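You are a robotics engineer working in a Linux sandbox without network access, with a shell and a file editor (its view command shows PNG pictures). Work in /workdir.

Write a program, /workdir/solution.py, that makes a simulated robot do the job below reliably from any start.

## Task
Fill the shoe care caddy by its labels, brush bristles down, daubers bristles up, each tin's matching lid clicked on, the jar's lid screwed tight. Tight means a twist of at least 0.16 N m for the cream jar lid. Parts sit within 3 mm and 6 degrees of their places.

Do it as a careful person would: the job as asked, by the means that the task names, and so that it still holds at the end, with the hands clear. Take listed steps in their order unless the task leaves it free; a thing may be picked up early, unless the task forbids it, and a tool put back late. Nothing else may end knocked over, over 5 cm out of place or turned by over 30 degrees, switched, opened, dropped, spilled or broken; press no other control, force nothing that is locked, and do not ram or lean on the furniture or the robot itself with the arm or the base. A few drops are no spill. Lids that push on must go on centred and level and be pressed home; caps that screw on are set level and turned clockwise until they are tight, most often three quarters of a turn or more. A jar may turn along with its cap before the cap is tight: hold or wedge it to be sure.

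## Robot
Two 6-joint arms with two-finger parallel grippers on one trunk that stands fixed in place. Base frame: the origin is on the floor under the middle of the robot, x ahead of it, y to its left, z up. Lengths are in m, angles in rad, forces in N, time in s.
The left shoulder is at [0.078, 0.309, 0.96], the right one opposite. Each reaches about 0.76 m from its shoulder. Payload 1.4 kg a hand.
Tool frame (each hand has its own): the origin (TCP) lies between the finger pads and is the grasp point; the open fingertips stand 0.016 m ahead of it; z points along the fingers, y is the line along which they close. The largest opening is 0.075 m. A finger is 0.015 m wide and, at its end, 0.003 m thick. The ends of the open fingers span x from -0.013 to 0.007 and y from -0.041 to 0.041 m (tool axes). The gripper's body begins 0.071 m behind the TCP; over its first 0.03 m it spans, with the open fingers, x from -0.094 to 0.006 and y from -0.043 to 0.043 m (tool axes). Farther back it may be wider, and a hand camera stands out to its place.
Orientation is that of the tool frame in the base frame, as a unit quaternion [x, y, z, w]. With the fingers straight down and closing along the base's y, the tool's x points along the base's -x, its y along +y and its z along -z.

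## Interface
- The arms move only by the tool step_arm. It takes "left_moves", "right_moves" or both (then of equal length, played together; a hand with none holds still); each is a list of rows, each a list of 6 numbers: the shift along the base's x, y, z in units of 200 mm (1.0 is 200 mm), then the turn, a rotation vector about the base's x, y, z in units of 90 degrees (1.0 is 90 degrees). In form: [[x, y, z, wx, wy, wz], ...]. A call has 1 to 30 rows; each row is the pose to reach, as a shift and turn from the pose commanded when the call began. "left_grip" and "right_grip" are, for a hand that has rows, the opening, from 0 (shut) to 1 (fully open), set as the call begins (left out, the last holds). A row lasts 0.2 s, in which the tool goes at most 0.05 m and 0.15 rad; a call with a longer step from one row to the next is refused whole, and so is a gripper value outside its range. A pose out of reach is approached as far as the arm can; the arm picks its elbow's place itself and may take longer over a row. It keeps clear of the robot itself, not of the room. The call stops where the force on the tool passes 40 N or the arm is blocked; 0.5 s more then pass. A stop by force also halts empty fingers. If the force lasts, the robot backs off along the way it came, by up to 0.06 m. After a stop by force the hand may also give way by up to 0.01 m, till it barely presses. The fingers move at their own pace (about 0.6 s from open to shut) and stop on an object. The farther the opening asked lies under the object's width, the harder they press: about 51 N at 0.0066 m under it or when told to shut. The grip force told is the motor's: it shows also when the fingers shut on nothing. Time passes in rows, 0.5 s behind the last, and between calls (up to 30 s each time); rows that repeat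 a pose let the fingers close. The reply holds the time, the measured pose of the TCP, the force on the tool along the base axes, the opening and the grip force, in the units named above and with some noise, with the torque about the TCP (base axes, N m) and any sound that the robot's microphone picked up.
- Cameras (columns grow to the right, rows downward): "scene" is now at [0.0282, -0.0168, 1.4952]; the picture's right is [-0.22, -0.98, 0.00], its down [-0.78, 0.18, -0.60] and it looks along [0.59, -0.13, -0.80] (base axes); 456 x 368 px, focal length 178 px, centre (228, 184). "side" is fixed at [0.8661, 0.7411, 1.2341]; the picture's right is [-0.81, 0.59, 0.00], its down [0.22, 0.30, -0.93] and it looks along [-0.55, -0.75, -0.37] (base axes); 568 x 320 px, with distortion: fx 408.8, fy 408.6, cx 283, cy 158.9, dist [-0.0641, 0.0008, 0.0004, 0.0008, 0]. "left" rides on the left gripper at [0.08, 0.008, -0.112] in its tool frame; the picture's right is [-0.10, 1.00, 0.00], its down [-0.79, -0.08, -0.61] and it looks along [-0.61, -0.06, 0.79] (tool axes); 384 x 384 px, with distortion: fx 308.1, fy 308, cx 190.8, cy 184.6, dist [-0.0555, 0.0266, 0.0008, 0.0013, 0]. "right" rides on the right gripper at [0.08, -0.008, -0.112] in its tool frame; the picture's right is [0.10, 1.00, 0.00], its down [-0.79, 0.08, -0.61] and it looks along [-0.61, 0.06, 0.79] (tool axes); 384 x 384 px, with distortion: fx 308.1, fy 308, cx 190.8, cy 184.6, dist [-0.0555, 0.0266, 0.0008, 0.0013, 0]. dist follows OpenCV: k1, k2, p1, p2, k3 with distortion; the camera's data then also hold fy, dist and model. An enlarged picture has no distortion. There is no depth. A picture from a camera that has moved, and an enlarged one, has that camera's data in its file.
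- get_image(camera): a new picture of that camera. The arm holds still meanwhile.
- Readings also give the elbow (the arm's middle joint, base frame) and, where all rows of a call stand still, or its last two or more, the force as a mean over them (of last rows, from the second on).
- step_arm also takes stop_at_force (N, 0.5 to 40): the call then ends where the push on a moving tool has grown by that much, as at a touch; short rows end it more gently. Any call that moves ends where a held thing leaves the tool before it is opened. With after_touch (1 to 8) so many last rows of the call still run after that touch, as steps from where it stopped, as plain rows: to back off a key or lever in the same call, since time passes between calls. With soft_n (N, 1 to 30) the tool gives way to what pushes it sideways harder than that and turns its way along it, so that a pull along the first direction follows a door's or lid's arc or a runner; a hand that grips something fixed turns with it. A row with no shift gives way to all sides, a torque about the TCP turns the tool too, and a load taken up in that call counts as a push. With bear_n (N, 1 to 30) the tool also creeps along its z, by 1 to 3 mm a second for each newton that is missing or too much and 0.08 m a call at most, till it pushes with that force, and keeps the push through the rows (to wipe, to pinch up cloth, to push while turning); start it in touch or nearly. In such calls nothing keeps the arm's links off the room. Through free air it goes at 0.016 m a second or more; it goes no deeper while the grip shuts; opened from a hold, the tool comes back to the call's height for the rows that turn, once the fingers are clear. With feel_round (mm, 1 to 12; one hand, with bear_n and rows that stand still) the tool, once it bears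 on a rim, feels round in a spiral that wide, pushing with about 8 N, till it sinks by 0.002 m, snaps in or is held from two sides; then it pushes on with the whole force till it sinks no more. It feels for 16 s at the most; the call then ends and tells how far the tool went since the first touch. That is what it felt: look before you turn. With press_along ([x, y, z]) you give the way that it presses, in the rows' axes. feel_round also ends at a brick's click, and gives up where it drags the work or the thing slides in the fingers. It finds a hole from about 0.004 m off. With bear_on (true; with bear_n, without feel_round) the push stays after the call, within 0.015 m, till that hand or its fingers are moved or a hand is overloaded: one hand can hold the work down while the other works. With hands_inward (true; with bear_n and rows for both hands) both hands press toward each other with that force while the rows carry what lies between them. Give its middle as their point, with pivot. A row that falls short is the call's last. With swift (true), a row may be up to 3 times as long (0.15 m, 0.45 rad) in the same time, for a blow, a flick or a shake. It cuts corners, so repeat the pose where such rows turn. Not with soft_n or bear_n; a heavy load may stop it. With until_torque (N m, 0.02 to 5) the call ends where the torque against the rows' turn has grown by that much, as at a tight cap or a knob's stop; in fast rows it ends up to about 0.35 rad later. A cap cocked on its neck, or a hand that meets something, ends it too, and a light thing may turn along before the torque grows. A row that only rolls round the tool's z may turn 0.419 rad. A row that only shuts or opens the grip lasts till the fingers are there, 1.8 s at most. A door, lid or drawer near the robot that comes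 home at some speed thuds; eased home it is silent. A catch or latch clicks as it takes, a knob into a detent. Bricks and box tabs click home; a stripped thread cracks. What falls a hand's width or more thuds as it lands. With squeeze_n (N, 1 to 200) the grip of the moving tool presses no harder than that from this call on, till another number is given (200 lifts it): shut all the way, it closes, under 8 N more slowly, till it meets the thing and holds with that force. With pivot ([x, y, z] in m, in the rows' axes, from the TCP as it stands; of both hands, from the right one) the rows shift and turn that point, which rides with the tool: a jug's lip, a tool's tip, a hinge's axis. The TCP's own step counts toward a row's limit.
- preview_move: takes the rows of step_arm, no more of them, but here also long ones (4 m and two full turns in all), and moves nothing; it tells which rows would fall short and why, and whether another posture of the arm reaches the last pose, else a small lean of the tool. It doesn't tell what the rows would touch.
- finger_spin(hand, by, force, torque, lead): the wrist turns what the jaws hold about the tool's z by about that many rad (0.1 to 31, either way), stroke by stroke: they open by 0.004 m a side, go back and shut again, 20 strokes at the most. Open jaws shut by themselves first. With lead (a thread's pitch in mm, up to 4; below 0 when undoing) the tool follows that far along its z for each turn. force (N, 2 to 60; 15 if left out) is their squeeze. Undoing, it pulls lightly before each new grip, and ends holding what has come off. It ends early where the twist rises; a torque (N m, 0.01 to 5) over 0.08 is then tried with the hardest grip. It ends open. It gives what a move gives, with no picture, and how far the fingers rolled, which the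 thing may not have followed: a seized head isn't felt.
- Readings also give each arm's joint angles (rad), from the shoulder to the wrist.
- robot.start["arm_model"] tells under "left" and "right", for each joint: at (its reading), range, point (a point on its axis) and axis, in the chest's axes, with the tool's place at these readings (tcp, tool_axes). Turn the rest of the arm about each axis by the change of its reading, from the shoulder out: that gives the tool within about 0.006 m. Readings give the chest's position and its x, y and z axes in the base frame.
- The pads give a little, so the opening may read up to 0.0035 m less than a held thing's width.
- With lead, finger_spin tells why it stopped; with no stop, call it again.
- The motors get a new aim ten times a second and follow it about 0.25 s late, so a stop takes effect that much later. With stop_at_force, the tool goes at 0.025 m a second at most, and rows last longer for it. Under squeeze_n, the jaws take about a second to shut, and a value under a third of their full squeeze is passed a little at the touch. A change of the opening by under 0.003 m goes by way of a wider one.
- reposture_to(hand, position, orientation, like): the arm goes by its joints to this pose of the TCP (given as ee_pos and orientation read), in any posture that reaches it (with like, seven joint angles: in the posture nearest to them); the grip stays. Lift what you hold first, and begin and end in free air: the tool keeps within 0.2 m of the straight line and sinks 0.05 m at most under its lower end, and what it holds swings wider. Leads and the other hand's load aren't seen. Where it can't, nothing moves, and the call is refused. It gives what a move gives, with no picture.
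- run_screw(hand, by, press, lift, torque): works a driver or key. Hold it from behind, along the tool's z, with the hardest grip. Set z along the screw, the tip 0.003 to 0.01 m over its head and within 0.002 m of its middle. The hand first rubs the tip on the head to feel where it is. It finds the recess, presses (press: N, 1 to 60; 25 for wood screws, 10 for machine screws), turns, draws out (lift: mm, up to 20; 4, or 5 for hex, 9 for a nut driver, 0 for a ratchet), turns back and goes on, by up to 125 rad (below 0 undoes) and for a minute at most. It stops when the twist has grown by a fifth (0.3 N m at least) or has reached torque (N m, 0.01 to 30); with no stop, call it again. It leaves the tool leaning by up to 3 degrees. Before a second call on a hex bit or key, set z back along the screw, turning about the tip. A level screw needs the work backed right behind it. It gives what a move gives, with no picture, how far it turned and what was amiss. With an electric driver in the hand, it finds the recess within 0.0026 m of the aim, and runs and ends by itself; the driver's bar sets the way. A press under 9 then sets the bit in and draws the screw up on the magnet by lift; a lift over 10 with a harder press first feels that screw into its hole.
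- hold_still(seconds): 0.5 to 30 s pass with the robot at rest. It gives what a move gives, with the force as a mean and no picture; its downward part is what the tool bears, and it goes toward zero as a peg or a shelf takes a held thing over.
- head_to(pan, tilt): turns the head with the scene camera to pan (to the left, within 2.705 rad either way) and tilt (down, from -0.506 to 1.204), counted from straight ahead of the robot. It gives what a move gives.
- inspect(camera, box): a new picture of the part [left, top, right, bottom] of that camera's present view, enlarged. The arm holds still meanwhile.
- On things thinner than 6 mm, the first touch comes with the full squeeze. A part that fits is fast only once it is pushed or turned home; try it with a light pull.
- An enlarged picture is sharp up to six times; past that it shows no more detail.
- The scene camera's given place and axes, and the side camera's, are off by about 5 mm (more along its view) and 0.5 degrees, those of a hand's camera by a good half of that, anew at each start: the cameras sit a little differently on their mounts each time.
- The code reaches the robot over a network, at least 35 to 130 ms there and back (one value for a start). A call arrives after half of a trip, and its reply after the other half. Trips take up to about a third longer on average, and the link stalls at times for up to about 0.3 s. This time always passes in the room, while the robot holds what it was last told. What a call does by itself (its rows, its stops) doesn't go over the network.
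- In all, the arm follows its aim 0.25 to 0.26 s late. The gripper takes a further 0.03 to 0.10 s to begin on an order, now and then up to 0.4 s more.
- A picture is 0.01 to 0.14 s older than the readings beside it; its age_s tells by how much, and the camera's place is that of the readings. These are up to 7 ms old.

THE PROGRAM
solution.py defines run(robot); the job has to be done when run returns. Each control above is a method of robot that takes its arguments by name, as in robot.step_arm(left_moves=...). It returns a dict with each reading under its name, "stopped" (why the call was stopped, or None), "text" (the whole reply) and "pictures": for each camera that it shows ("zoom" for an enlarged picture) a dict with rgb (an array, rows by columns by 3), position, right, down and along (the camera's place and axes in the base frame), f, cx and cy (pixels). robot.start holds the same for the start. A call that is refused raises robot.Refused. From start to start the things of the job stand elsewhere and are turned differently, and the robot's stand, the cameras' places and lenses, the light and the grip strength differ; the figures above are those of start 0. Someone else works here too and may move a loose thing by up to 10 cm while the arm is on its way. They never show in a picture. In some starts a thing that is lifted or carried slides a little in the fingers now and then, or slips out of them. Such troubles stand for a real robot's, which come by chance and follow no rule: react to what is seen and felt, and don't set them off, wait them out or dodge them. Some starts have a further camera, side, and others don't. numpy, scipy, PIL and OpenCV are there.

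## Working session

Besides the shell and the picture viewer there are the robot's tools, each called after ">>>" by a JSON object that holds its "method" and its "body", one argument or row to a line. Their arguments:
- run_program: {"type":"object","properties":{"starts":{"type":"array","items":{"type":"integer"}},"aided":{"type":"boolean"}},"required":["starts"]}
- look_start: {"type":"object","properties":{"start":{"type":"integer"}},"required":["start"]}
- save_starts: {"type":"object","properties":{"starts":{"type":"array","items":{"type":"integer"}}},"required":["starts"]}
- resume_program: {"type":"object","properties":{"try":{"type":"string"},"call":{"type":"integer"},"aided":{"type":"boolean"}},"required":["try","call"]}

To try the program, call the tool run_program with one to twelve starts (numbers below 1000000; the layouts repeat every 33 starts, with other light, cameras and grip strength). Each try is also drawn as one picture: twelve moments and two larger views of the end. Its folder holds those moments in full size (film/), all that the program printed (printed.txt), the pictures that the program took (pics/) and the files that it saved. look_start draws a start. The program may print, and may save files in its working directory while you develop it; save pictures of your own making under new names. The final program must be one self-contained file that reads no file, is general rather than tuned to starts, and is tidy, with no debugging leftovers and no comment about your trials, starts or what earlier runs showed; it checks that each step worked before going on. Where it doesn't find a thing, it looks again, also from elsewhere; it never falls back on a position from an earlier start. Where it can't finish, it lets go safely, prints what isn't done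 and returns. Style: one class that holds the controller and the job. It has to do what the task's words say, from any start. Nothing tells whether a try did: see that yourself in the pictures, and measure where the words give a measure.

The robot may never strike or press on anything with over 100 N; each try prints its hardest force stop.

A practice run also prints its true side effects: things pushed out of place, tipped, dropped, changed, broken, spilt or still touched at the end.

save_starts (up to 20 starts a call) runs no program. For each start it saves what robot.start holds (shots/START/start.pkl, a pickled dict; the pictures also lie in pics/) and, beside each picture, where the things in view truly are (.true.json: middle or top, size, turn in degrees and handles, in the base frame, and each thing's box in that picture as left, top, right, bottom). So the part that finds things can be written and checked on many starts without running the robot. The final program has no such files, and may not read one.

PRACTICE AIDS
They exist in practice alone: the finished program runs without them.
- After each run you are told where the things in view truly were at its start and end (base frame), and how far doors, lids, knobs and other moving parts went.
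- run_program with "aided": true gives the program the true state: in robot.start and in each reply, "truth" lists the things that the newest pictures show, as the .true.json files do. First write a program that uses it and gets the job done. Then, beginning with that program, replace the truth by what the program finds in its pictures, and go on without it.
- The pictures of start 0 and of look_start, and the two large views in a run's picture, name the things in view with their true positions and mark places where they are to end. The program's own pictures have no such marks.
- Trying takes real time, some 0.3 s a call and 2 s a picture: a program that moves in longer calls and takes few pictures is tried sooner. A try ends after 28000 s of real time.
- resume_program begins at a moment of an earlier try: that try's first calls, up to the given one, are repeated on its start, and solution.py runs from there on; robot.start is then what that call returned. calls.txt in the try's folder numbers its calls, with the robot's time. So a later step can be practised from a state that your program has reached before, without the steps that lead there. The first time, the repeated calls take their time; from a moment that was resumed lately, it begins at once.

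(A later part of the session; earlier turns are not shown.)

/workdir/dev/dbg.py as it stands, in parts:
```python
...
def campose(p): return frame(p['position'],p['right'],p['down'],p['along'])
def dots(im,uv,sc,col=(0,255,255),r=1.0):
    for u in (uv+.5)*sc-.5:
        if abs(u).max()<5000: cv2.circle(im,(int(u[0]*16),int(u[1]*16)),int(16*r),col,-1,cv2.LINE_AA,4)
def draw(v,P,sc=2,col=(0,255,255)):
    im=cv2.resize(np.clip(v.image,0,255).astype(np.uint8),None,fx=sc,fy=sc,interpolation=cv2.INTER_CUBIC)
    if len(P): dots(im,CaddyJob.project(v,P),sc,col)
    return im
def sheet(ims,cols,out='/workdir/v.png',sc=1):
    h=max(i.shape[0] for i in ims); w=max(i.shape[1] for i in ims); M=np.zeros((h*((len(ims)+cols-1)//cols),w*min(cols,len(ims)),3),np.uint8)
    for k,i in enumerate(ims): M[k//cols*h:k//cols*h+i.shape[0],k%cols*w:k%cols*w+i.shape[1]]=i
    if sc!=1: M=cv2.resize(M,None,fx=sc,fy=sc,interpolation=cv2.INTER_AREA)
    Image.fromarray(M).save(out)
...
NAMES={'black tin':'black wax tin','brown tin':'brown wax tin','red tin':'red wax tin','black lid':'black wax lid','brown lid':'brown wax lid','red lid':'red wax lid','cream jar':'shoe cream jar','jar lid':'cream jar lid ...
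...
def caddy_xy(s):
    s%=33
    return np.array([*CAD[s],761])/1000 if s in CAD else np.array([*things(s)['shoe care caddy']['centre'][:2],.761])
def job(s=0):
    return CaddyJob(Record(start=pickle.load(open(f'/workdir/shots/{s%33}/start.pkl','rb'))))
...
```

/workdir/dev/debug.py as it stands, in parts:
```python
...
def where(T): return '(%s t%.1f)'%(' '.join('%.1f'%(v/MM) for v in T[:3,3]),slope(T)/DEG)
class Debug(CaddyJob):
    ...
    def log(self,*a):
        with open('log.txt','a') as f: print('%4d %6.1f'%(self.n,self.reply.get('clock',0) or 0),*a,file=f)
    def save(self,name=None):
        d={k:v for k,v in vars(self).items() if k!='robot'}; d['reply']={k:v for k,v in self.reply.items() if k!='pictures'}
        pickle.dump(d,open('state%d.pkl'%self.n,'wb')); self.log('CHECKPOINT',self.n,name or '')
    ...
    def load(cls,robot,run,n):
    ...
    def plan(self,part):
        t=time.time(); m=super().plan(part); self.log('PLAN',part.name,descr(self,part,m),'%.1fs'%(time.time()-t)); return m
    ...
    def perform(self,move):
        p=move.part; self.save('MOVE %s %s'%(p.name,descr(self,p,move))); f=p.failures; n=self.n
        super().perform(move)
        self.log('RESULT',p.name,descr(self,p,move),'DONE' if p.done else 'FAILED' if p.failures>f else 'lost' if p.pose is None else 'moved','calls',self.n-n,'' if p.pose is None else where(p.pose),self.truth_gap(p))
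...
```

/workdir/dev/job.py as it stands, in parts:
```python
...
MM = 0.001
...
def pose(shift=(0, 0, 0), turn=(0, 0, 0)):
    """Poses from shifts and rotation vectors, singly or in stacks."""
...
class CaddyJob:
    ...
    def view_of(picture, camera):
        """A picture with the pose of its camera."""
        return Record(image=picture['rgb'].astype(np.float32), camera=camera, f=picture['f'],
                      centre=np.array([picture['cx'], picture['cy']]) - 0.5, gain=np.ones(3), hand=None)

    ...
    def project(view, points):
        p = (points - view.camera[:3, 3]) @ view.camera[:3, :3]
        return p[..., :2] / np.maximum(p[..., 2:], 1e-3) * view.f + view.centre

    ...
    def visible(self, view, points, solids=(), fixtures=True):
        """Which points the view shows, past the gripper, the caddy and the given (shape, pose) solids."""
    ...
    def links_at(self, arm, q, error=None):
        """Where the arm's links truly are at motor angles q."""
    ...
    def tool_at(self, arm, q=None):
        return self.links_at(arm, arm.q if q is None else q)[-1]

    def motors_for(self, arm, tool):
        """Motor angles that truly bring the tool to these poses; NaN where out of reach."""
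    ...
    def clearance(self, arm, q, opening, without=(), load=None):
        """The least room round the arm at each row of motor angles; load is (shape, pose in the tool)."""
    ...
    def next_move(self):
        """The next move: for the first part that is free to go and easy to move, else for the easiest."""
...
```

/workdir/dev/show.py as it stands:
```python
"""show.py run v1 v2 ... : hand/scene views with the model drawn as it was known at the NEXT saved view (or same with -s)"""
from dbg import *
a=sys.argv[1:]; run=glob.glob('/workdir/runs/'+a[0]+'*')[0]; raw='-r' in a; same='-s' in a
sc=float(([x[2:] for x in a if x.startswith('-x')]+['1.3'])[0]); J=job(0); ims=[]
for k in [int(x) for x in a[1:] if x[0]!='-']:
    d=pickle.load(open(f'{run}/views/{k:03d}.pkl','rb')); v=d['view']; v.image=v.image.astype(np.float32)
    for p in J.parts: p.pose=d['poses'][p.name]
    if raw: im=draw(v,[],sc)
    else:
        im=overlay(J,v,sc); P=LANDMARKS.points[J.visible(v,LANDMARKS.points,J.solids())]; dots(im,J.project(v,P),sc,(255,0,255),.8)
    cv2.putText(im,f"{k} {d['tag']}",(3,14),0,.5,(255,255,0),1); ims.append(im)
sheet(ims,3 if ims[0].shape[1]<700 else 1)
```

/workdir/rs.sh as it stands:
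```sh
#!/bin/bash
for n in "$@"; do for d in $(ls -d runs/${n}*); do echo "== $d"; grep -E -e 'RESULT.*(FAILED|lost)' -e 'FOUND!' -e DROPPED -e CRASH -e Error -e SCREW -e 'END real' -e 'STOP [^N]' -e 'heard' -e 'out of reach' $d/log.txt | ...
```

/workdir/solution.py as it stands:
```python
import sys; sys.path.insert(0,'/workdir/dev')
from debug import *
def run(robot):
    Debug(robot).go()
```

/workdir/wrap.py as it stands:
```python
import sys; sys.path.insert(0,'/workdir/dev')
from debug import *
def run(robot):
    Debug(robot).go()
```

```bash
cd /workdir
./rs.sh 036 | cut -c1-150 | awk '/FOUND!/{k=$5 $6; if(c[k]++>=2) next} /^==/{delete c} {print}'
```

```text
== runs/036_start36
 175  307.4 RESULT black lid rH0.1@0 FAILED calls 14 (60.4 -236.1 -0.0 t0.3) true [  60. -235.    8.] t0 y-90.0 est-true [ 0.3 -1.1 -0.5]
 378  663.2 RESULT cream jar rH0.7@40 FAILED calls 17 (64.6 382.8 -0.3 t1.0) true [ 63. 383.  26.] t0 y-59.0 est-true [ 1.9  0.2 -0.3]
 528  927.5 SCREW True drag 0.1 rel 360.0
 540  954.9 RESULT black dauber rH0.0@10 lost calls 4  
 665 1110.3 RESULT black dauber rH0.0@10 FAILED calls 120 (4.7 186.7 -3.7 t7.3) true [ 10. 190.  50.] t0 y-75.0 est-true [-0.6  1.  -4.6]
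 973 1446.2 RESULT black dauber rH0.1@25 FAILED calls 303 (19.5 198.9 0.2 t5.0) true [ 13. 192.  50.] t5 y-76.0 est-true [ 3.2  4.3 -0.5]
 979 1457.2  FOUND! v148 black dauber m 0.96 (-102.9 182.9 -0.0 t0.8) true [ 13. 192.  50.] t5 y-76.0 est-true [-116.6   -9.3   -0.5]
 979 1457.2 END real 1462 s cpu 129 undone ['black dauber', 'white dauber']
== runs/036_start40
 607  945.9 SCREW True drag 0.08499999999999999 rel 360.0
 618  967.2 RESULT black dauber rH0.2@30 lost calls 3  
 708 1107.3 END real 1145 s cpu 121 undone []
== runs/036_start41
   8    9.7  FOUND! v1 suede block m 1.51 (-165.3 -3.7 -5.0 t20.9) true [-175.    1.   11.] t21 y-158.0 est-true [ 3.9 -2.8 -0.1]
   8    9.7  FOUND! v1 cream jar m 1.10 (63.6 431.9 -15.0 t14.2) true [ 57. 434.  20.] t17 y151.0 est-true [ 6.2  4.3 -9.8]
 169  314.1 RESULT black lid rH0.1@0 FAILED calls 15 (60.0 -238.2 0.5 t0.6) true [  60. -235.    8.] t0 y-90.0 est-true [-0.1 -3.1 -0. ]
 455  811.8 SCREW True drag 0.09 rel 360.0
 468  839.8 RESULT black dauber rH0.1@25 lost calls 4  
 555  975.5 END real 981 s cpu 104 undone []
== runs/036_start42
 128  209.4  FOUND! v23 black dauber m 1.19 (-55.5 177.8 5.6 t84.6) true [-16. 190.  50.] t0 y101.0 est-true [  7.1   3.8 -39.7]
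 156  258.9  FOUND! v28 black dauber m 1.34 (-27.9 209.4 11.6 t92.2) true [-13. 254.  11.] t86 y162.0 est-true [ 2.   1.9 -1.3]
 171  288.8 RESULT black lid rH0.2@5 FAILED calls 15 (60.3 -236.9 0.0 t0.0) true [  60. -235.    8.] t0 y-90.0 est-true [ 0.3 -1.9 -0.5]
 204  335.9 RESULT black lid rH0.3@20 FAILED calls 29 (-33.5 115.7 21.7 t0.9) true [-35. 111.  33.] t0 y-30.0 est-true [ 1.6  4.6 -3.8]
 285  467.7   CALL step_arm {} STOP stopped in row 4 (left hand): the held thing left the tool; the commanded pose is now the measured one {'stopped i
 289  475.9  DROPPED red tin (-40.2 -33.8 66.2 t165.3)
 289  475.9 RESULT red tin lH0.2@15 FAILED calls 11  
 546  864.0 SCREW True drag 0.09 rel 357.0
 558  888.7 RESULT white dauber rH0.3@30 lost calls 3  
 641 1014.6 RESULT black lid lH0.1@0 FAILED calls 36 (-36.6 110.7 24.4 t0.5) true [-37. 111.  33.] t0 y-28.0 est-true [ 0.5 -0.3 -1.1]
 660 1049.3 RESULT black lid lH0.0@15 FAILED calls 14 (-36.0 110.8 23.9 t0.8) true [-36. 111.  33.] t0 y-29.0 est-true [-0.  -0.1 -1.6]
 680 1086.3 RESULT black lid lH0.1@30 FAILED calls 15 (-35.0 110.3 24.4 t0.5) true [-36. 111.  33.] t0 y-29.0 est-true [ 1.  -0.7 -1.1]
 700 1123.5 RESULT black lid lH0.1@-15 FAILED calls 15 (-36.3 110.0 25.3 t0.9) true [-36. 110.  33.] t0 y-28.0 est-true [-0.2  0.  -0.2]
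 721 1164.0 RESULT black lid rH0.1@35 FAILED calls 16 (-35.3 112.1 24.7 t0.9) true [-35. 112.  33.] t0 y-28.0 est-true [-0.3  0.2 -0.8]
 742 1203.3 RESULT black lid rH0.1@-10 FAILED calls 15 (-36.6 111.3 24.9 t1.1) true [-36. 112.  33.] t0 y-29.0 est-true [-0.6 -0.6 -0.6]
 750 1224.5 RESULT black lid lH0.2@45 lost calls 3  
 771 1263.9 RESULT black lid lH0.2@45 FAILED calls 15 (-34.6 109.8 24.7 t0.9) true [-35. 110.  33.] t0 y-29.0 est-true [ 0.2 -0.1 -0.8]
1011 1534.1 RESULT black dauber lr5.9@75(10,190,t0) FAILED calls 235 (-32.0 206.3 7.5 t86.5) true [-16. 254.  10.] t86 y162.0 est-true [-1.1 -0.6  0.5
1069 1618.1 RESULT black dauber lH1.9@60 FAILED calls 54  
1075 1628.5 END real 1683 s cpu 114 undone ['black lid', 'black dauber']
== runs/036_start44
 252  369.8 RESULT black lid rH0.1@0 FAILED calls 14 (60.6 -237.6 -0.3 t0.4) true [  60. -235.    8.] t0 y-90.0 est-true [ 0.6 -2.7 -0.8]
 476  677.3 RESULT red tin lH0.3@20 FAILED calls 120 (22.3 288.7 0.1 t0.7) true [ 22. 288.  14.] t0 y176.0 est-true [ 0.4  0.6 -0.5]
 741 1085.4 SCREW True drag 0.1 rel 359.0
 754 1109.9 RESULT black dauber rH0.1@20 lost calls 4  
 800 1193.1 RESULT white dauber rH0.1@10 lost calls 4  
 851 1273.3 END real 1283 s cpu 101 undone []
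```

```bash
cd /workdir; cat > lg.sh <<'E'
#!/bin/bash
# lg.sh RUN from to
awk -v a=${2:-0} -v b=${3:-99999} '$1>=a && $1<=b' runs/$1*/log.txt | grep -v -e follow -e CHECKP ${4:+-e "$4"} | sed -E 's/ sd \[.*//; s/^ *([0-9]+) +[0-9.]+ +/\1 /' | cut -c1-165
E
./lg.sh 036_start36 161 175; ./lg.sh 036_start42 156 204 ' cal '; ./lg.sh 036_start42 605 641 ' cal '
```

```text
161 found v25 black dauber m 1.08 (10.8 189.7 -0.0 t0.2) true [ 10. 190.  50.] t0 y-90.0 est-true [ 0.8 -0.2 -0.5]
161 PLAN black lid rH0.1@0 0.7s
163 cal right v26 sup 0.79 n 18 jump [0.3 0.0 0.2 | -0.1 -0.0 0.1]
163 located black lid merit 1.64 sup 0.76 n 66 [-0.1 -0.5 0.2 | -0.6 -0.8 -0.0] (60.4 -236.1 -0.0 t0.3)
174 settle 14.9 in 10 miss [7.5 1.6 17.9 | 0.7 -2.3 0.6]
175 pick False
175 RESULT black lid rH0.1@0 FAILED calls 14 (60.4 -236.1 -0.0 t0.3) true [  60. -235.    8.] t0 y-90.0 est-true [ 0.3 -1.1 -0.5]
156 FOUND! v28 black dauber m 1.34 (-27.9 209.4 11.6 t92.2) true [-13. 254.  11.] t86 y162.0 est-true [ 2.   1.9 -1.3]
156 PLAN black lid rH0.2@5 0.7s
158 located black lid merit 1.59 sup 0.78 n 66 [-0.1 -1.5 0.2 | -0.5 -0.4 -0.0] (60.3 -236.9 0.0 t0.0)
159 settle 0.1 in 1 miss [0.0 0.2 1.0 | 0.3 0.6 0.0]
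170 settle 10.4 in 10 miss [7.9 1.5 12.5 | 0.3 -1.8 0.1]
171 pick False
171 RESULT black lid rH0.2@5 FAILED calls 15 (60.3 -236.9 0.0 t0.0) true [  60. -235.    8.] t0 y-90.0 est-true [ 0.3 -1.9 -0.5]
175 PLAN black lid rH0.3@20 0.7s
177 located black lid merit 1.35 sup 0.71 n 66 [-0.1 0.7 -0.3 | -0.0 0.0 0.0] (60.2 -236.2 -0.2 t0.0)
178 settle 0.8 in 1 miss [2.0 1.5 0.9 | -0.3 -0.0 0.1]
180 settle 0.3 in 1 miss [-0.1 -0.3 -0.1 | 0.1 0.2 -0.1]
181 grip 0.0 -> 55.4 52.0
181 pick True
186 hold black lid sup 0.55 n 53 change [-0.4 0.3 -0.4 | -0.2 -0.2 0.1] (-37.6 110.3 43.9 t0.7) true [-38. 109.  52.] t1 y-30.0 est-true [ 0.5  1.3 -0.6]
190 settle 0.6 in 4 miss [-0.3 0.0 -0.4 | -0.1 0.7 -0.3]
192 hold black lid sup 0.56 n 53 change [0.5 0.1 -0.6 | 0.5 0.2 -0.2] (-36.4 111.6 42.0 t0.6) true [-36. 111.  50.] t1 y-30.0 est-true [-0.4  0.7 -0.5]
192 settle 2.3 in 0 miss [-0.9 -0.4 0.2 | -0.5 0.3 -0.3]
193 settle 0.8 in 1 miss [0.4 -0.1 0.2 | -0.5 0.0 0.5]
195 hold black lid sup 0.60 n 52 change [-0.2 0.0 0.2 | -0.1 0.1 0.0] (-35.1 112.3 42.1 t0.5) true [-35. 111.  50.] t1 y-30.0 est-true [-0.1  1.3 -0.4]
195 settle 0.9 in 0 miss [0.4 0.2 0.4 | -0.5 0.2 0.5]
196 enter True [0.1 -0.5 -7.5 | -1.2 0.9 0.3] F [-1.7 -0.3 -1. ]
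197 CALL step_arm {} STOP None {'heard': 'snap'}
197 lower stopped -0.9 above (-35.7 111.7 24.6 t0.2) F [-1.2 -0.9  0.6] [-0.07 -0.02  0.02]
199 press ask 10 a0 F [1.5 2.2 8.1] Mz -0.04 [-0.1 0.3 -2.5 | 0.0 0.1 0.0]
200 press ask 16 a0 F [ 1.9  3.5 15.3] Mz -0.05 [-0.6 -0.0 -3.7 | -0.0 0.1 0.0]
202 grip 70.4 -> 70.5 0.2
204 located black lid merit 1.26 sup 0.57 n 49 [2.2 3.7 -3.0 | 0.5 0.9 0.0] (-33.5 115.7 21.7 t0.9)
204 RESULT black lid rH0.3@20 FAILED calls 29 (-33.5 115.7 21.7 t0.9) true [-35. 111.  33.] t0 y-30.0 est-true [ 1.6  4.6 -3.8]
605 found v90 white dauber m 1.41 (65.3 -124.4 10.0 t0.2) true [  66. -124.   60.] t0 y-165.0 est-true [-0.7 -0.2 -0.5]
605 PLAN black dauber lr5.9@75(10,190,t0) 0.3s
605 PLAN black lid lH0.1@0 1.6s
608 located black lid merit 1.53 sup 0.70 n 66 [-1.9 -4.6 2.9 | -1.3 -1.2 -0.0] (-35.4 111.1 24.6 t0.9)
610 settle 1.0 in 1 miss [1.0 -0.6 0.7 | -0.2 -0.0 0.1]
611 grip 0.0 -> 54.8 51.4
611 pick True
615 hold black lid sup 0.51 n 54 change [-1.4 -0.3 0.8 | 0.2 0.1 -0.0] (-34.7 111.7 52.2 t0.1) true [-35. 113.  61.] t1 y-30.0 est-true [ 0.3 -1.3 -1.3]
625 settle 1.0 in 10 miss [0.2 -0.1 -0.5 | -0.0 -0.0 1.3]
627 hold black lid sup 0.56 n 54 change [1.0 0.3 -1.1 | 0.1 0.0 -0.0] (-35.7 110.7 42.5 t0.1) true [-36. 111.  51.] t1 y-29.0 est-true [ 0.3 -0.3 -1. ]
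627 settle 2.5 in 0 miss [-0.5 0.7 0.7 | -0.1 0.1 1.2]
628 settle 0.3 in 1 miss [-0.1 0.2 -0.2 | -0.2 0.0 0.4]
630 hold black lid sup 0.58 n 54 change [0.0 -0.0 -0.0 | -0.1 0.0 0.0] (-35.5 110.2 41.6 t0.1) true [-35. 110.  50.] t1 y-28.0 est-true [-0.6  0.2 -0.9]
630 settle 0.7 in 0 miss [-0.3 0.1 -0.0 | -0.1 -0.0 0.4]
631 enter True [-1.0 0.3 -3.4 | 0.5 0.7 1.8] F [-1.5  1.5 -0.9]
632 lower stopped -1.0 above (-36.2 110.8 24.5 t0.3) F [ 2.7 -2.2  2.1] [ 0.   -0.03 -0.03]
634 press ask 10 a0 F [ 3.6 -2.4  4.9] Mz 0.02 [-0.0 0.0 -1.4 | -0.1 0.1 -0.0]
635 press ask 16 a0 F [ 1.2 -0.4 11. ] Mz 0.02 [-0.7 0.1 -2.6 | -0.0 0.2 -0.0]
636 press ask 22 a0 F [-2.   1.4 16.5] Mz 0.0 [-0.9 0.5 -3.6 | 0.0 0.3 0.0]
637 press ask 28 a0 F [-0.2 -0.7 22. ] Mz 0.03 [-0.9 0.4 -4.1 | 0.1 0.3 -0.0]
639 grip 69.8 -> 70.0 0.1
641 located black lid merit 1.53 sup 0.71 n 66 [0.0 -0.3 0.2 | -0.2 0.3 -0.0] (-36.6 110.7 24.4 t0.5)
641 RESULT black lid lH0.1@0 FAILED calls 36 (-36.6 110.7 24.4 t0.5) true [-37. 111.  33.] t0 y-28.0 est-true [ 0.5 -0.3 -1.1]
```

```bash
cd /workdir; grep -E "^1(6[3-9]|7[0-5]) " runs/036_start36/kicks.txt | head; python dev/show.py 036_start36 25 -r -x1.0; python - <<'E'
import sys; sys.path.insert(0,'dev')
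from debug import *
J=Debug.__new__(Debug); vars(J).update(pickle.load(open('/workdir/runs/036_start36/state161.pkl','rb'))); J.log=lambda *a:None
p=[p for p in J.parts if p.name=='black lid'][0]; m=J.plan(p); a=m.arm
tool=m.start@m.grasp; q=J.motors_for(a,tool); print(q/DEG, tool[:3,:3], J.clearance(a,q[None],m.opening,(p,)))
for l in J.links_at(a,q): print(where(l))
E
```

```text
[-16.76  45.04  88.25  44.89  88.34  27.19] [[-0.71  0.71 -0.01]
 [ 0.71  0.71  0.01]
 [ 0.02  0.   -1.  ]] [0.]
(-294.7 -155.6 193.9 t44.3)
(-118.1 -209.0 382.8 t42.9)
(93.7 -269.5 259.9 t90.7)
(93.0 -268.6 185.9 t90.7)
(60.4 -235.5 20.3 t179.1)
```

View /workdir/v.png

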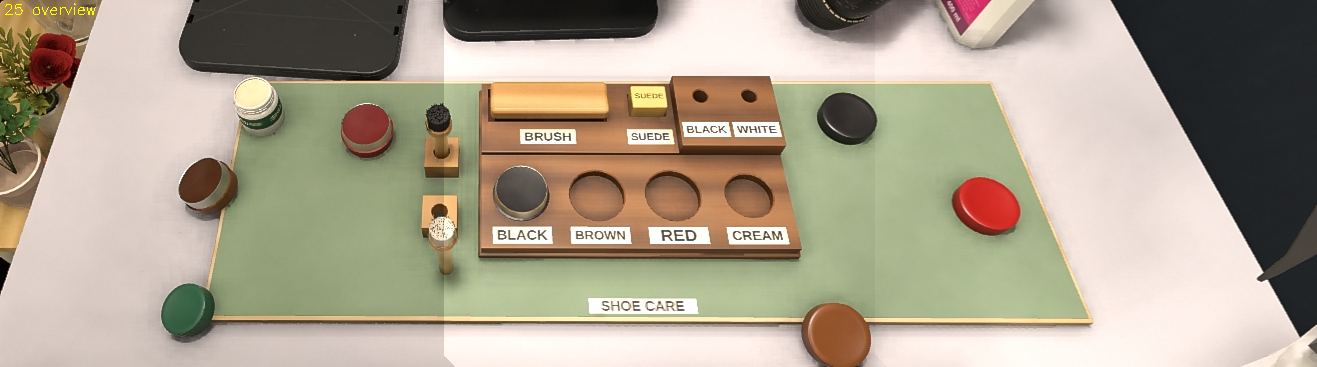

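```bash
cd /workdir; cat > solution.py <<'E'
import sys; sys.path.insert(0,'/workdir/dev')
from debug import *
class D(Debug):
    def call(self,control,**kw):
        r=super().call(control,**kw)
        if control=='step_arm' and self.n>162:
            a=self.arms[1]
            self.log('ARM',where(self.tool_at(a)),a.force,a.moment,(a.q/DEG).round(1),[k for k in r if 'allow' in k or 'its own' in k])
            if self.n==166:
                for c in ('scene','right'): Image.fromarray(self.robot.get_image(camera=c)['pictures'][c]['rgb']).save(c+'.png')
                try: Image.fromarray(self.robot.get_image(camera='side')['pictures']['side']['rgb']).save('side.png')
                except self.robot.Refused: pass
                raise SystemExit
        return r
def run(robot):
    J=D.load(robot,'036_start36',161)
    try: J.perform(J.next_move())
    except SystemExit: pass
E
```

```text
(no output)
```

>>> {"method": "resume_program", "body": {
  "try": "036_start36",
  "call": 161
}}

```text
start 36: the program ran to its end; ended at 289 s after 8 calls; force stops 0; side effects: loafer is still touched; picture: runs/037_start36/film.png
truly, at the start (base frame, m): black wax tin middle [0.316, 0.099, 0.775], turned -11.0 degrees; brown wax tin middle [0.364, 0.274, 0.771], turned 45.0 degrees; red wax tin middle [0.426, 0.119, 0.775], turned 89.0 degrees; shoe cream jar middle [0.448, 0.233, 0.787], turned -59.0 degrees; horsehair brush middle [0.438, -0.499, 0.779], turned -72.0 degrees; suede block middle [0.255, -0.542, 0.778], turned 139.0 degrees; black dauber middle [0.395, 0.04, 0.811], turned -90.0 degrees; white dauber middle [0.282, 0.033, 0.811], turned 179.0 degrees; black wax lid middle [0.445, -0.385, 0.769], turned -90.0 degrees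; brown wax lid middle [0.219, -0.32, 0.765], turned -163.0 degrees; red wax lid middle [0.345, -0.496, 0.769], turned 35.0 degrees; cream jar lid middle [0.241, 0.271, 0.764], turned -61.0 degrees; shoe care caddy middle [0.385, -0.15, 0.782], turned -90.0 degrees; shoe care work board middle [0.365, -0.15, 0.768], turned -90.0 degrees; loose side post middle [0.661, -0.105, 0.926], turned -112.0 degrees; lower side post middle [0.641, -0.2, 0.832], turned -88.0 degrees
truly, at the end (base frame, m): black wax tin middle [0.348, -0.039, 0.785], turned -100.0 degrees; brown wax tin middle [0.364, 0.274, 0.771], turned 45.0 degrees; red wax tin middle [0.426, 0.119, 0.775], turned 89.0 degrees; shoe cream jar middle [0.448, 0.233, 0.787], turned -59.0 degrees; horsehair brush middle [0.448, -0.069, 0.789], turned 90.0 degrees; suede block middle [0.449, -0.171, 0.788], turned -90.0 degrees; black dauber middle [0.395, 0.04, 0.811], turned -90.0 degrees; white dauber middle [0.282, 0.033, 0.811], turned 179.0 degrees; black wax lid middle [0.445, -0.385, 0.769], turned -90.0 degrees; brown wax lid middle [0.219, -0.32, 0.765], turned -163.0 degrees; red wax lid middle [0.345, -0.496, 0.769], turned 35.0 degrees; cream jar lid middle [0.24, 0.271, 0.764], turned -61.0 degrees; shoe care caddy middle [0.385, -0.15, 0.782], turned -90.0 degrees; shoe cleaner spray bottle middle [0.596, -0.565, 0.872], turned -175.0 degrees; leather loafer middle [0.649, -0.49, 0.819], turned -51.0 degrees; shoe care work board middle [0.365, -0.15, 0.768], turned -90.0 degrees
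truly, parts that move: spray trigger turns from 0 (shut) to 20 (open) degrees: -0 at the start, -0 to -0 on the way, -0 at the end
```

```bash
cd /workdir; grep ARM runs/037_start36/log.txt; ls runs/037_start36 runs/037_start36/film; python - <<'E'
import json,glob
for s in (3,0,9):
  for f in glob.glob(f'/workdir/shots/{s}/pics/*.true.json'):
    for t in json.load(open(f))['things']:
        if any(k in t['name'] for k in ('loafer','boot','shoe t','spray','shoe r','post','shelf','caddy','oxford','sneak')): print(s,t['name'],t.get('centre'),t.get('size'),t.get('yaw'),t.get('tilt'))
E
```

```text
 164  284.9 ARM (58.0 -235.0 53.7 t178.7) [-2.2  1.7 -1. ] [ 0.   -0.03 -0.04] [-16.6  41.8  85.6  51.4  88.8  27.3] ["right joints allow a turn about the tool's z of"]
 165  286.7 ARM (63.3 -232.4 41.0 t178.2) [-0.4 -0.3  8.5] [-0.17 -1.16 -0.11] [-16.9  42.1  88.1  46.6  87.1  27.3] ["right joints allow a turn about the tool's z of"]
 166  288.3 ARM (63.9 -232.3 39.7 t178.0) [-4.4  0.9  8.4] [-0.21 -1.35 -0.17] [-16.8  42.   88.7  45.7  87.1  27.2] ["right joints allow a turn about the tool's z of"]
runs/037_start36:
calls.txt
film
film.png
kicks.txt
log.txt
pics
printed.txt
right.png
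scene.png
side.png
solution.py
state161.pkl
views

runs/037_start36/film:
00_0s.png
01_44s.png
02_65s.png
03_86s.png
04_108s.png
05_121s.png
06_146s.png
07_163s.png
08_191s.png
09_230s.png
10_260s.png
11_289s.png
3 shoe care caddy [0.385, -0.15, 0.782] [0.306, 0.188, 0.042] -90.0 0
3 loose side post [0.661, -0.105, 0.926] [0.008, 0.077, 0.159] -112.0 90
3 lower side post [0.641, -0.2, 0.832] [0.008, 0.077, 0.159] -88.0 0
3 shoe care caddy [0.385, -0.15, 0.782] [0.306, 0.188, 0.042] -90.0 0
3 loose side post [0.661, -0.105, 0.926] [0.008, 0.077, 0.159] -112.0 90
3 lower side post [0.641, -0.2, 0.832] [0.008, 0.077, 0.159] -88.0 0
3 shoe care caddy [0.385, -0.15, 0.782] [0.306, 0.188, 0.042] -90.0 0
3 loose side post [0.661, -0.105, 0.926] [0.008, 0.077, 0.159] -112.0 90
3 lower side post [0.641, -0.2, 0.832] [0.008, 0.077, 0.159] -88.0 0
3 shoe care caddy [0.385, -0.15, 0.782] [0.306, 0.188, 0.042] -90.0 0
3 loose side post [0.661, -0.105, 0.926] [0.008, 0.077, 0.159] -112.0 90
3 lower side post [0.641, -0.2, 0.832] [0.008, 0.077, 0.159] -88.0 0
9 shoe care caddy [0.435, -0.05, 0.782] [0.306, 0.188, 0.042] -90.0 0
9 lower side post [0.684, 0.142, 0.832] [0.008, 0.077, 0.159] -88.0 0
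9 shoe care caddy [0.435, -0.05, 0.782] [0.306, 0.188, 0.042] -90.0 0
9 lower side post [0.684, 0.142, 0.832] [0.008, 0.077, 0.159] -88.0 0
9 shoe care caddy [0.435, -0.05, 0.782] [0.306, 0.188, 0.042] -90.0 0
9 lower side post [0.684, 0.142, 0.832] [0.008, 0.077, 0.159] -88.0 0
9 shoe care caddy [0.435, -0.05, 0.782] [0.306, 0.188, 0.042] -90.0 0
9 lower side post [0.684, 0.142, 0.832] [0.008, 0.077, 0.159] -88.0 0
```

```bash
cd /workdir/runs/037_start36; python - <<'E'
from PIL import Image
a=Image.open('side.png'); b=Image.open('scene.png')
M=Image.new('RGB',(1136+700,736)); M.paste(a.resize((1136,640),Image.LANCZOS),(0,0)); M.paste(b.crop((130,20,363,265)).resize((700,736),Image.LANCZOS),(1136,0)); M.resize((1500,601)).save('/workdir/v.png')
E
```

```text
(no output)
```

View /workdir/v.png

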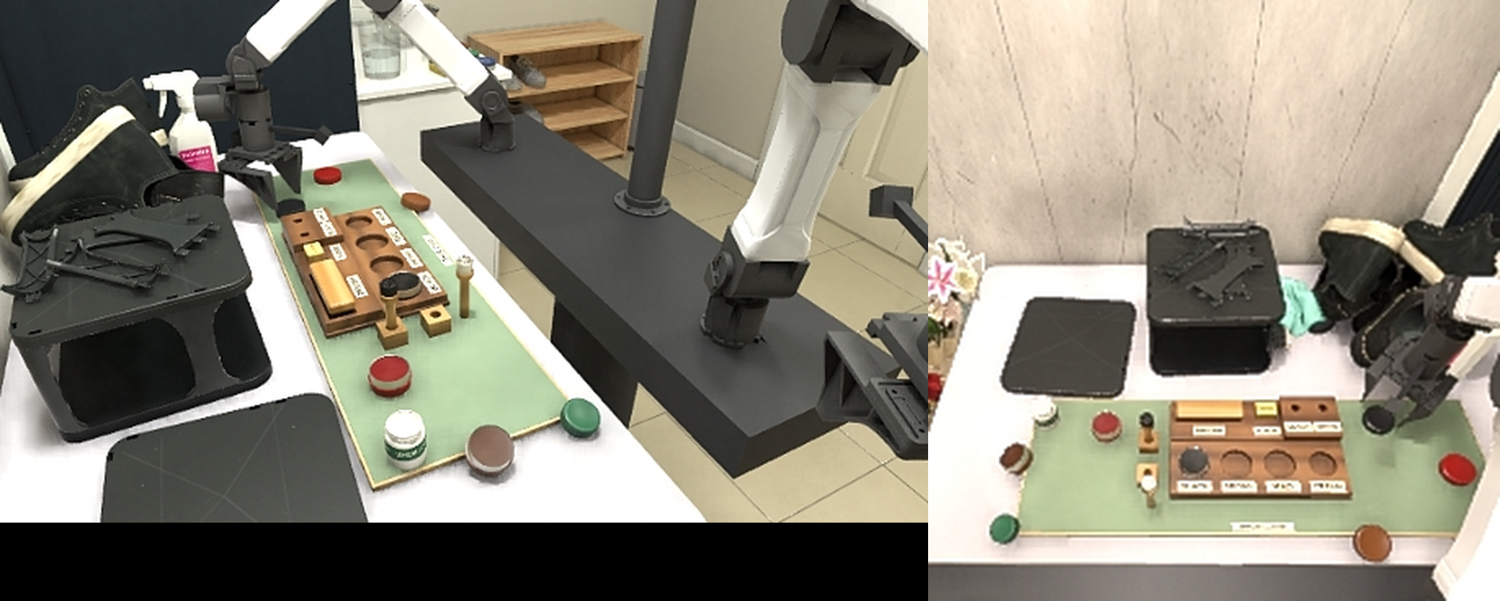

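```bash
cd /workdir; python - <<'E'
import sys; sys.path.insert(0,'dev')
from dbg import *
seen={}
for r in glob.glob('runs/036*'):
    s=int(r.split('start')[-1]); f=sorted(glob.glob(r+'/views/*.pkl'))[-1]; d=pickle.load(open(f,'rb'))
    for n,t in d['truth'].items():
        if n not in NAMES.values(): seen.setdefault(n,[]).append((tuple(((np.array(t['centre'])-caddy_xy(s))/MM).round().astype(int).tolist()),t['size'],t['yaw'],t['tilt']))
for n,v in seen.items():
    if abs(v[0][0][1])<700: print(n,v[0],len({x[0] for x in v}))
E
sed -n 1,3p runs/036_start36/log.txt | cut -c1-100; grep " cal right" runs/036_start36/log.txt | sed 's/ jump.*//' | awk '{printf "%s:%s ",$1,$5}'
```

```text
   8    9.7  found v1 suede block m 1.52 (-130.1 -392.0 0.2 t0.7) true [-130. -392.   17.] t0 y139.0
   8    9.7  found v1 brush m 1.50 (52.5 -349.2 0.0 t0.3) true [  53. -349.   18.] t0 y-72.0 est-tru
   8    9.7  found v1 black tin m 1.38 (-69.3 249.4 -0.0 t0.7) true [-69. 249.  14.] t0 y-11.0 est-t
20:v5 22:v6 24:v7 26:v8 37:v9 44:v10 48:v11 54:v12 63:v13 70:v15 81:v16 93:v17 105:v18 123:v19 163:v26 181:v28 191:v29 196:v30 205:v31 244:v38 252:v39 260:v40 266:v42 274:v43 278:v44 291:v45 300:v47 310:v48 316:v49 326:v50 333:v52 343:v53 347:v54 356:v55 365:v57 388:v59 399:v60 407:v61 411:v62 419:v63 454:v69 469:v70 479:v71 532:v72 540:v74 549:v76 557:v77 560:v78 567:v79 572:v80 581:v81 584:v82 588:v83 593:v84 599:v85 605:v86 610:v87 616:v88 621:v89 627:v90 636:v91 643:v92 650:v93 657:v94 665:v95 674:v97 684:v98 690:v99 694:v100 705:v101 708:v102 712:v103 720:v104 724:v105 727:v106 733:v107 736:v108 741:v109 749:v110 755:v111 761:v112 765:v113 775:v114 780:v115 784:v116 795:v117 801:v118 805:v119 808:v120 815:v121 821:v122 825:v123 831:v124 835:v125 841:v126 846:v127 850:v128 859:v129 863:v130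 870:v131 875:v132 881:v133 887:v134 892:v135 898:v136 907:v137 916:v138 922:v139 925:v140 932:v141 940:v142 946:v143 951:v144 956:v145 964:v146 973:v147 Traceback (most recent call last):
  File "<stdin>", line 7, in <module>
KeyError: 'size'
```

```bash
cd /workdir; python - <<'E'
import sys; sys.path.insert(0,'dev')
from dbg import *
seen={}
for r in glob.glob('runs/036*'):
    s=int(r.split('start')[-1]); f=sorted(glob.glob(r+'/views/*.pkl'))[-1]; d=pickle.load(open(f,'rb'))
    for n,t in d['truth'].items():
        if n not in NAMES.values() and 'size' in t: seen.setdefault(n,[]).append((tuple(((np.array(t['centre'])-caddy_xy(s))/MM).round().astype(int).tolist()),t['size'],t['yaw'],t['tilt']))
for n,v in seen.items():
    if abs(v[0][0][1])<700: print(n,v[0],len({x[0] for x in v}))
# hand views that show the loafer's heel
J=job(0); out=[]
for r in sorted(glob.glob('runs/036*')):
    for f in sorted(glob.glob(r+'/views/*.pkl')):
        v=pickle.load(open(f,'rb'))['view']
        if v.hand is None: continue
        P=np.array([(160,-250,30),(160,-250,90),(200,-230,50),(150,-300,50)])*MM
        if J.visible(v,P).all(): out.append((f,(v.camera[:3,3]/MM).round()))
print(len(out)); [print(*o) for o in out[::max(1,len(out)//12)]]
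E
```

```text
shoe care caddy ((0, 0, 21), [0.306, 0.188, 0.042], -90.0, 0) 1
shoe care work board ((-20, 0, 7), [0.82, 0.265, 0.036], -90.0, 0) 1
lower side post ((256, -50, 71), [0.008, 0.077, 0.159], -88.0, 0) 2
loose side post ((276, 45, 165), [0.008, 0.077, 0.159], -112.0, 90) 1
spare rack shelf ((255, 362, -3), [0.252, 0.262, 0.017], -94.0, 0) 1
shoe cleaner spray bottle ((210, -416, 111), [0.099, 0.05, 0.245], -176.0, 0) 2
leather loafer ((265, -341, 58), [0.275, 0.106, 0.104], -52.0, 28) 2
flat shoe ((362, -332, 21), [0.228, 0.082, 0.064], 138.0, 0) 1
loose corner post ((331, 110, 173), [0.044, 0.044, 0.159], -133.0, 90) 1
lower corner post ((411, 179, 71), [0.044, 0.044, 0.159], -88.0, 0) 1
middle rack shelf ((307, 73, 145), [0.252, 0.262, 0.017], -88.0, 0) 1
bottom rack shelf ((306, 73, -3), [0.252, 0.262, 0.017], -88.0, 0) 1
yellow plant tag ((83, 623, -300), [0.016, 0.041, 0.002], -82.0, 0) 1
masking tape roll ((79, 681, -294), [0.082, 0.08, 0.015], -90.0, 0) 1
16
runs/036_start40/views/064.pkl [-141.   73.   85.]
runs/036_start40/views/065.pkl [-147.   83.   85.]
runs/036_start40/views/066.pkl [-146.   82.   78.]
runs/036_start40/views/067.pkl [-146.   83.   77.]
runs/036_start40/views/068.pkl [-145.   82.   76.]
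runs/036_start40/views/069.pkl [-146.   82.   92.]
runs/036_start40/views/070.pkl [-144.   79.   82.]
runs/036_start40/views/071.pkl [-144.   81.   81.]
runs/036_start40/views/072.pkl [-145.   79.   81.]
runs/036_start40/views/073.pkl [-146.   81.   92.]
runs/036_start40/views/074.pkl [-146.   82.   83.]
runs/036_start40/views/075.pkl [-147.   82.   83.]
runs/036_start40/views/076.pkl [-153.   90.  106.]
runs/036_start42/views/156.pkl [-36.  40. 127.]
runs/036_start42/views/157.pkl [-36.  40. 116.]
runs/036_start42/views/158.pkl [-36.  40. 130.]
```

```bash
cd /workdir; cat > dev/t18.py <<'E'
from dbg import *
J=job(0)
def boxes(v,im,sc,B,col):
    for b in B:
        c=np.array([[x,y,z] for x in b[:2] for y in b[2:4] for z in b[4:]])
        for i in range(8):
            for k in (1,2,4):
                if not i&k:
                    P=np.linspace(c[i],c[i|k],40); P=P[(P-v.camera[:3,3])@v.camera[:3,2]>.02]; dots(im,J.project(v,P),sc,col,.8)
ims=[]
B=np.array(eval(sys.argv[1]))*MM
for s,cam,crop,sc in ((3,'side',(0,20,260,220),3),(3,'scene',(230,60,430,230),3.5)):
    p=pickle.load(open(f'/workdir/shots/{s}/start.pkl','rb'))['pictures'][cam]
    v=J.view_of(p,pose(-caddy_xy(s))@campose(p)); v.image=255*(v.image/255)**.6; im=draw(v,[],sc); boxes(v,im,sc,B,(255,255,0))
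    x0,y0,x1,y1=(np.array(crop)*sc).astype(int); ims.append(im[y0:y1,x0:x1])
for f in ('runs/036_start40/views/076.pkl','runs/036_start42/views/156.pkl'):
    v=pickle.load(open(f,'rb'))['view']; v.image=255*(v.image/255)**.6; im=draw(v,[],1.6); boxes(v,im,1.6,B,(255,255,0)); ims.append(im)
sheet(ims,2)
E
python dev/t18.py "[(145,240,-330,-190,-11,115)]"
```

```text
(no output)
```

View /workdir/v.png

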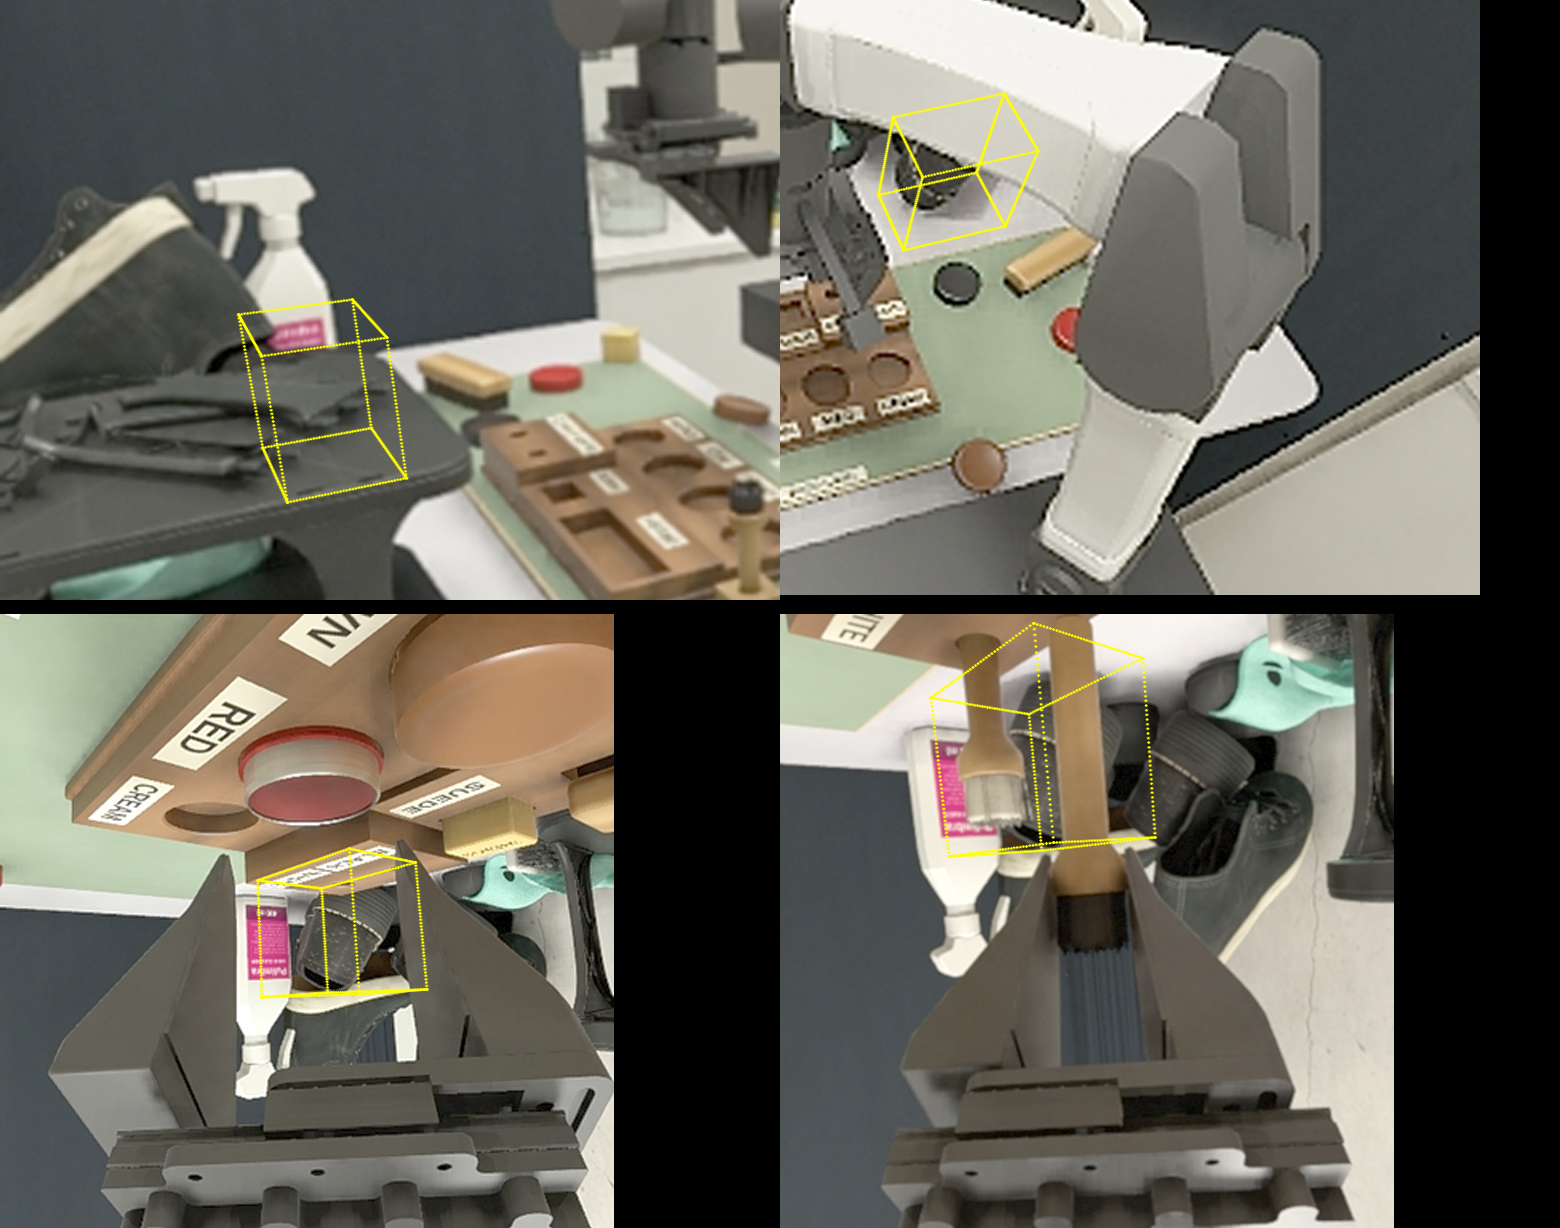

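```bash
cd /workdir; ./lg.sh 036_start42 0 128 ' cal ' | grep -E "RESULT|dauber|pick|lower" | cut -c1-130;  ./lg.sh 036_start36 536 665 ' settle ' | sed 's/jump.*//' | cut -c1-150 | head -50
```

```text
8 found v1 black dauber m 1.10 (-15.1 189.8 -0.1 t1.0) true [-16. 190.  50.] t0 y101.0 est-true [ 0.1 -0.3 -0.6]
8 found v1 white dauber m 1.16 (-53.9 190.3 -0.1 t1.6) true [-55. 190.  50.] t0 y-90.0 est-true [-0.2 -0.1 -0.6]
32 pick True
60 lower stopped -0.3 above (63.5 -21.6 9.9 t0.1) F [4.  2.2 1.4] [-0.05  0.03 -0.02]
66 RESULT suede block rH0.4@5 DONE calls 39 (63.9 -21.0 10.2 t0.0) true [ 64. -21.  27.] t0 y90.0 est-true [-0.1 -0.   0.2]
78 pick True
117 lower stopped -0.0 above (65.2 83.8 10.2 t0.4) F [1.7 0.3 0.2] [0.03 0.02 0.  ]
123 RESULT brush rH0.4@25 DONE calls 52 (63.8 82.4 10.2 t0.0) true [65. 84. 28.] t0 y90.0 est-true [-1.2 -1.6  0.7]
128 FOUND! v23 black dauber m 1.19 (-55.5 177.8 5.6 t84.6) true [-16. 190.  50.] t0 y101.0 est-true [  7.1   3.8 -39.7]
536 found v73 black dauber m 1.06 (11.0 189.8 -0.0 t0.3) true [ 10. 190.  50.] t0 y-90.0 est-true [ 0.7 -0.1 -0.5]
536 PLAN black dauber rH0.0@10 0.2s
540 cal right v74 sup 0.76 n 47 
540 located black dauber merit 0.94 sup 0.44 n 92 [-1.5 -0.2 0.0 | -0.5 0.4 -0.0] (9.5 189.6 -0.0 t0.5)
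540 RESULT black dauber rH0.0@10 lost calls 4  
545 found v75 black dauber m 1.07 (11.2 189.9 -0.0 t0.5) true [ 10. 190.  50.] t0 y-90.0 est-true [ 0.8 -0.2 -0.5]
545 PLAN black dauber rH0.0@10 0.3s
549 cal right v76 sup 0.75 n 48 
549 located black dauber merit 0.98 sup 0.52 n 88 [6.6 3.2 -2.8 | 1.5 -4.2 0.0] (17.8 193.1 -2.8 t4.9)
552 grip 0.0 -> 23.4 50.5
552 pick True
557 cal right v77 sup 0.68 n 121 
557 hold black dauber sup 0.52 n 119 change [6.4 0.0 -2.5 | 0.0 4.7 -0.0] (55.1 -73.6 56.7 t5.2) true [ 58. -73. 108.] t6 y-105.0 est-true [ 1.4  0.6 
560 cal right v78 sup 0.69 n 98 
560 hold black dauber sup 0.51 n 119 change [0.3 0.1 -0.5 | -0.1 -0.2 0.0] (64.7 -71.1 58.4 t0.3) true [ 64. -71. 110.] t1 y-105.0 est-true [ 0.4 -0.3
567 cal right v79 sup 0.66 n 98 
567 hold black dauber sup 0.52 n 118 change [0.2 0.1 -0.5 | -0.1 0.4 0.0] (66.8 -74.5 46.1 t0.4) true [ 66. -75.  97.] t0 y-103.0 est-true [ 0.9  0.8 
572 cal right v80 sup 0.67 n 94 
572 hold black dauber sup 0.54 n 118 change [-0.2 -0.0 0.5 | 0.1 -0.1 -0.0] (67.7 -73.3 46.6 t0.2) true [ 66. -74.  98.] t0 y-104.0 est-true [ 1.5  0.
574 enter True [-1.6 -0.2 -2.3 | -0.3 1.0 1.3] F [ 0.9 -0.3  2.9]
575 lower stopped 16.4 above (85.1 -67.9 26.4 t3.9) F [ 3.7  1.  10.4] [-0.05  0.21  0.04]
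581 cal right v81 sup 0.61 n 96 
581 hold black dauber sup 0.53 n 111 change [15.7 -0.9 -10.2 | 0.6 10.0 -0.2] (47.9 -78.9 65.3 t10.1) true [ 59. -75. 112.] t13 y-105.0 est-true [-2.8
584 cal right v82 sup 0.62 n 53 
584 hold black dauber sup 0.53 n 107 change [0.0 0.1 0.0 | 0.2 -0.5 -0.1] (64.4 -73.0 57.2 t0.3) true [ 67. -73. 105.] t3 y-105.0 est-true [-2.9 -0.  
588 cal right v83 sup 0.61 n 52 
588 hold black dauber sup 0.60 n 107 change [0.6 0.1 -2.4 | -0.1 1.8 0.1] (67.5 -73.4 48.2 t1.8) true [ 71. -72.  95.] t3 y-105.0 est-true [-2.1 -0.9 
593 cal right v84 sup 0.62 n 50 
593 hold black dauber sup 0.60 n 107 change [-0.1 0.0 0.7 | 0.0 0.2 -0.0] (69.3 -72.8 47.2 t1.9) true [ 73. -72.  94.] t3 y-105.0 est-true [-2.2 -0.3 
594 enter False [0.5 0.2 1.5 | -0.7 2.3 1.3] F [-2.6 -0.8  3.4]
599 cal right v85 sup 0.65 n 47 
599 hold black dauber sup 0.53 n 108 change [0.0 -0.1 0.8 | 0.2 -2.4 -0.1] (67.0 -72.2 58.5 t2.9) true [ 68. -72. 106.] t1 y-106.0 est-true [-3.4 -0.8
605 cal right v86 sup 0.64 n 56 
605 hold black dauber sup 0.53 n 110 change [-0.6 0.2 2.4 | -0.3 0.7 0.2] (66.8 -73.8 44.1 t0.7) true [ 69. -74.  93.] t3 y-105.0 est-true [-1.7  0.2 
610 cal right v87 sup 0.64 n 60 
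610 hold black dauber sup 0.54 n 109 change [-0.1 -0.1 0.2 | 0.1 0.1 -0.0] (65.4 -74.1 46.0 t0.8) true [ 68. -74.  95.] t3 y-105.0 est-true [-1.8 -0. 
611 enter False [0.1 -0.0 -0.6 | -0.2 1.5 0.6] F [0.3 0.6 2.6]
616 cal right v88 sup 0.65 n 48 
616 hold black dauber sup 0.54 n 107 change [0.4 -0.0 -0.8 | 0.1 -0.6 -0.0] (66.8 -73.6 58.8 t0.9) true [ 69. -74. 108.] t2 y-106.0 est-true [-2.9  0.
621 cal right v89 sup 0.61 n 55 
621 hold black dauber sup 0.58 n 110 change [0.5 -0.1 -3.6 | -0.0 1.9 0.0] (64.7 -74.5 49.5 t2.1) true [ 69. -74.  95.] t3 y-106.0 est-true [-2.5 -0.1
627 cal right v90 sup 0.62 n 53 
627 hold black dauber sup 0.60 n 108 change [-0.1 0.1 0.7 | -0.0 0.3 0.0] (67.6 -73.1 46.9 t2.0) true [ 72. -72.  93.] t3 y-106.0 est-true [-2.6 -1.  
629 enter False [0.3 -0.4 0.5 | -0.4 2.6 0.2] F [-1.9  1.   1.8]
636 cal right v91 sup 0.61 n 31 
636 hold black dauber sup 0.52 n 112 change [-0.6 0.6 3.0 | -0.9 -1.0 0.4] (7.9 191.4 34.7 t1.1) true [ 10. 192.  83.] t2 y-76.0 est-true [-1.6 -1.5  
643 cal right v92 sup 0.63 n 30 
643 hold black dauber sup 0.52 n 107 change [-0.1 0.1 0.4 | -0.0 0.1 0.0] (11.8 191.2 28.9 t0.5) true [ 13. 192.  78.] t2 y-75.0 est-true [-1.6 -0.9  
650 cal right v93 sup 0.63 n 30 
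650 hold black dauber sup 0.54 n 107 change [0.1 0.0 -0.3 | -0.0 -0.1 0.0] (10.4 190.4 29.3 t0.4) true [ 12. 191.  78.] t2 y-75.0 est-true [-1.9 -0.7 
```

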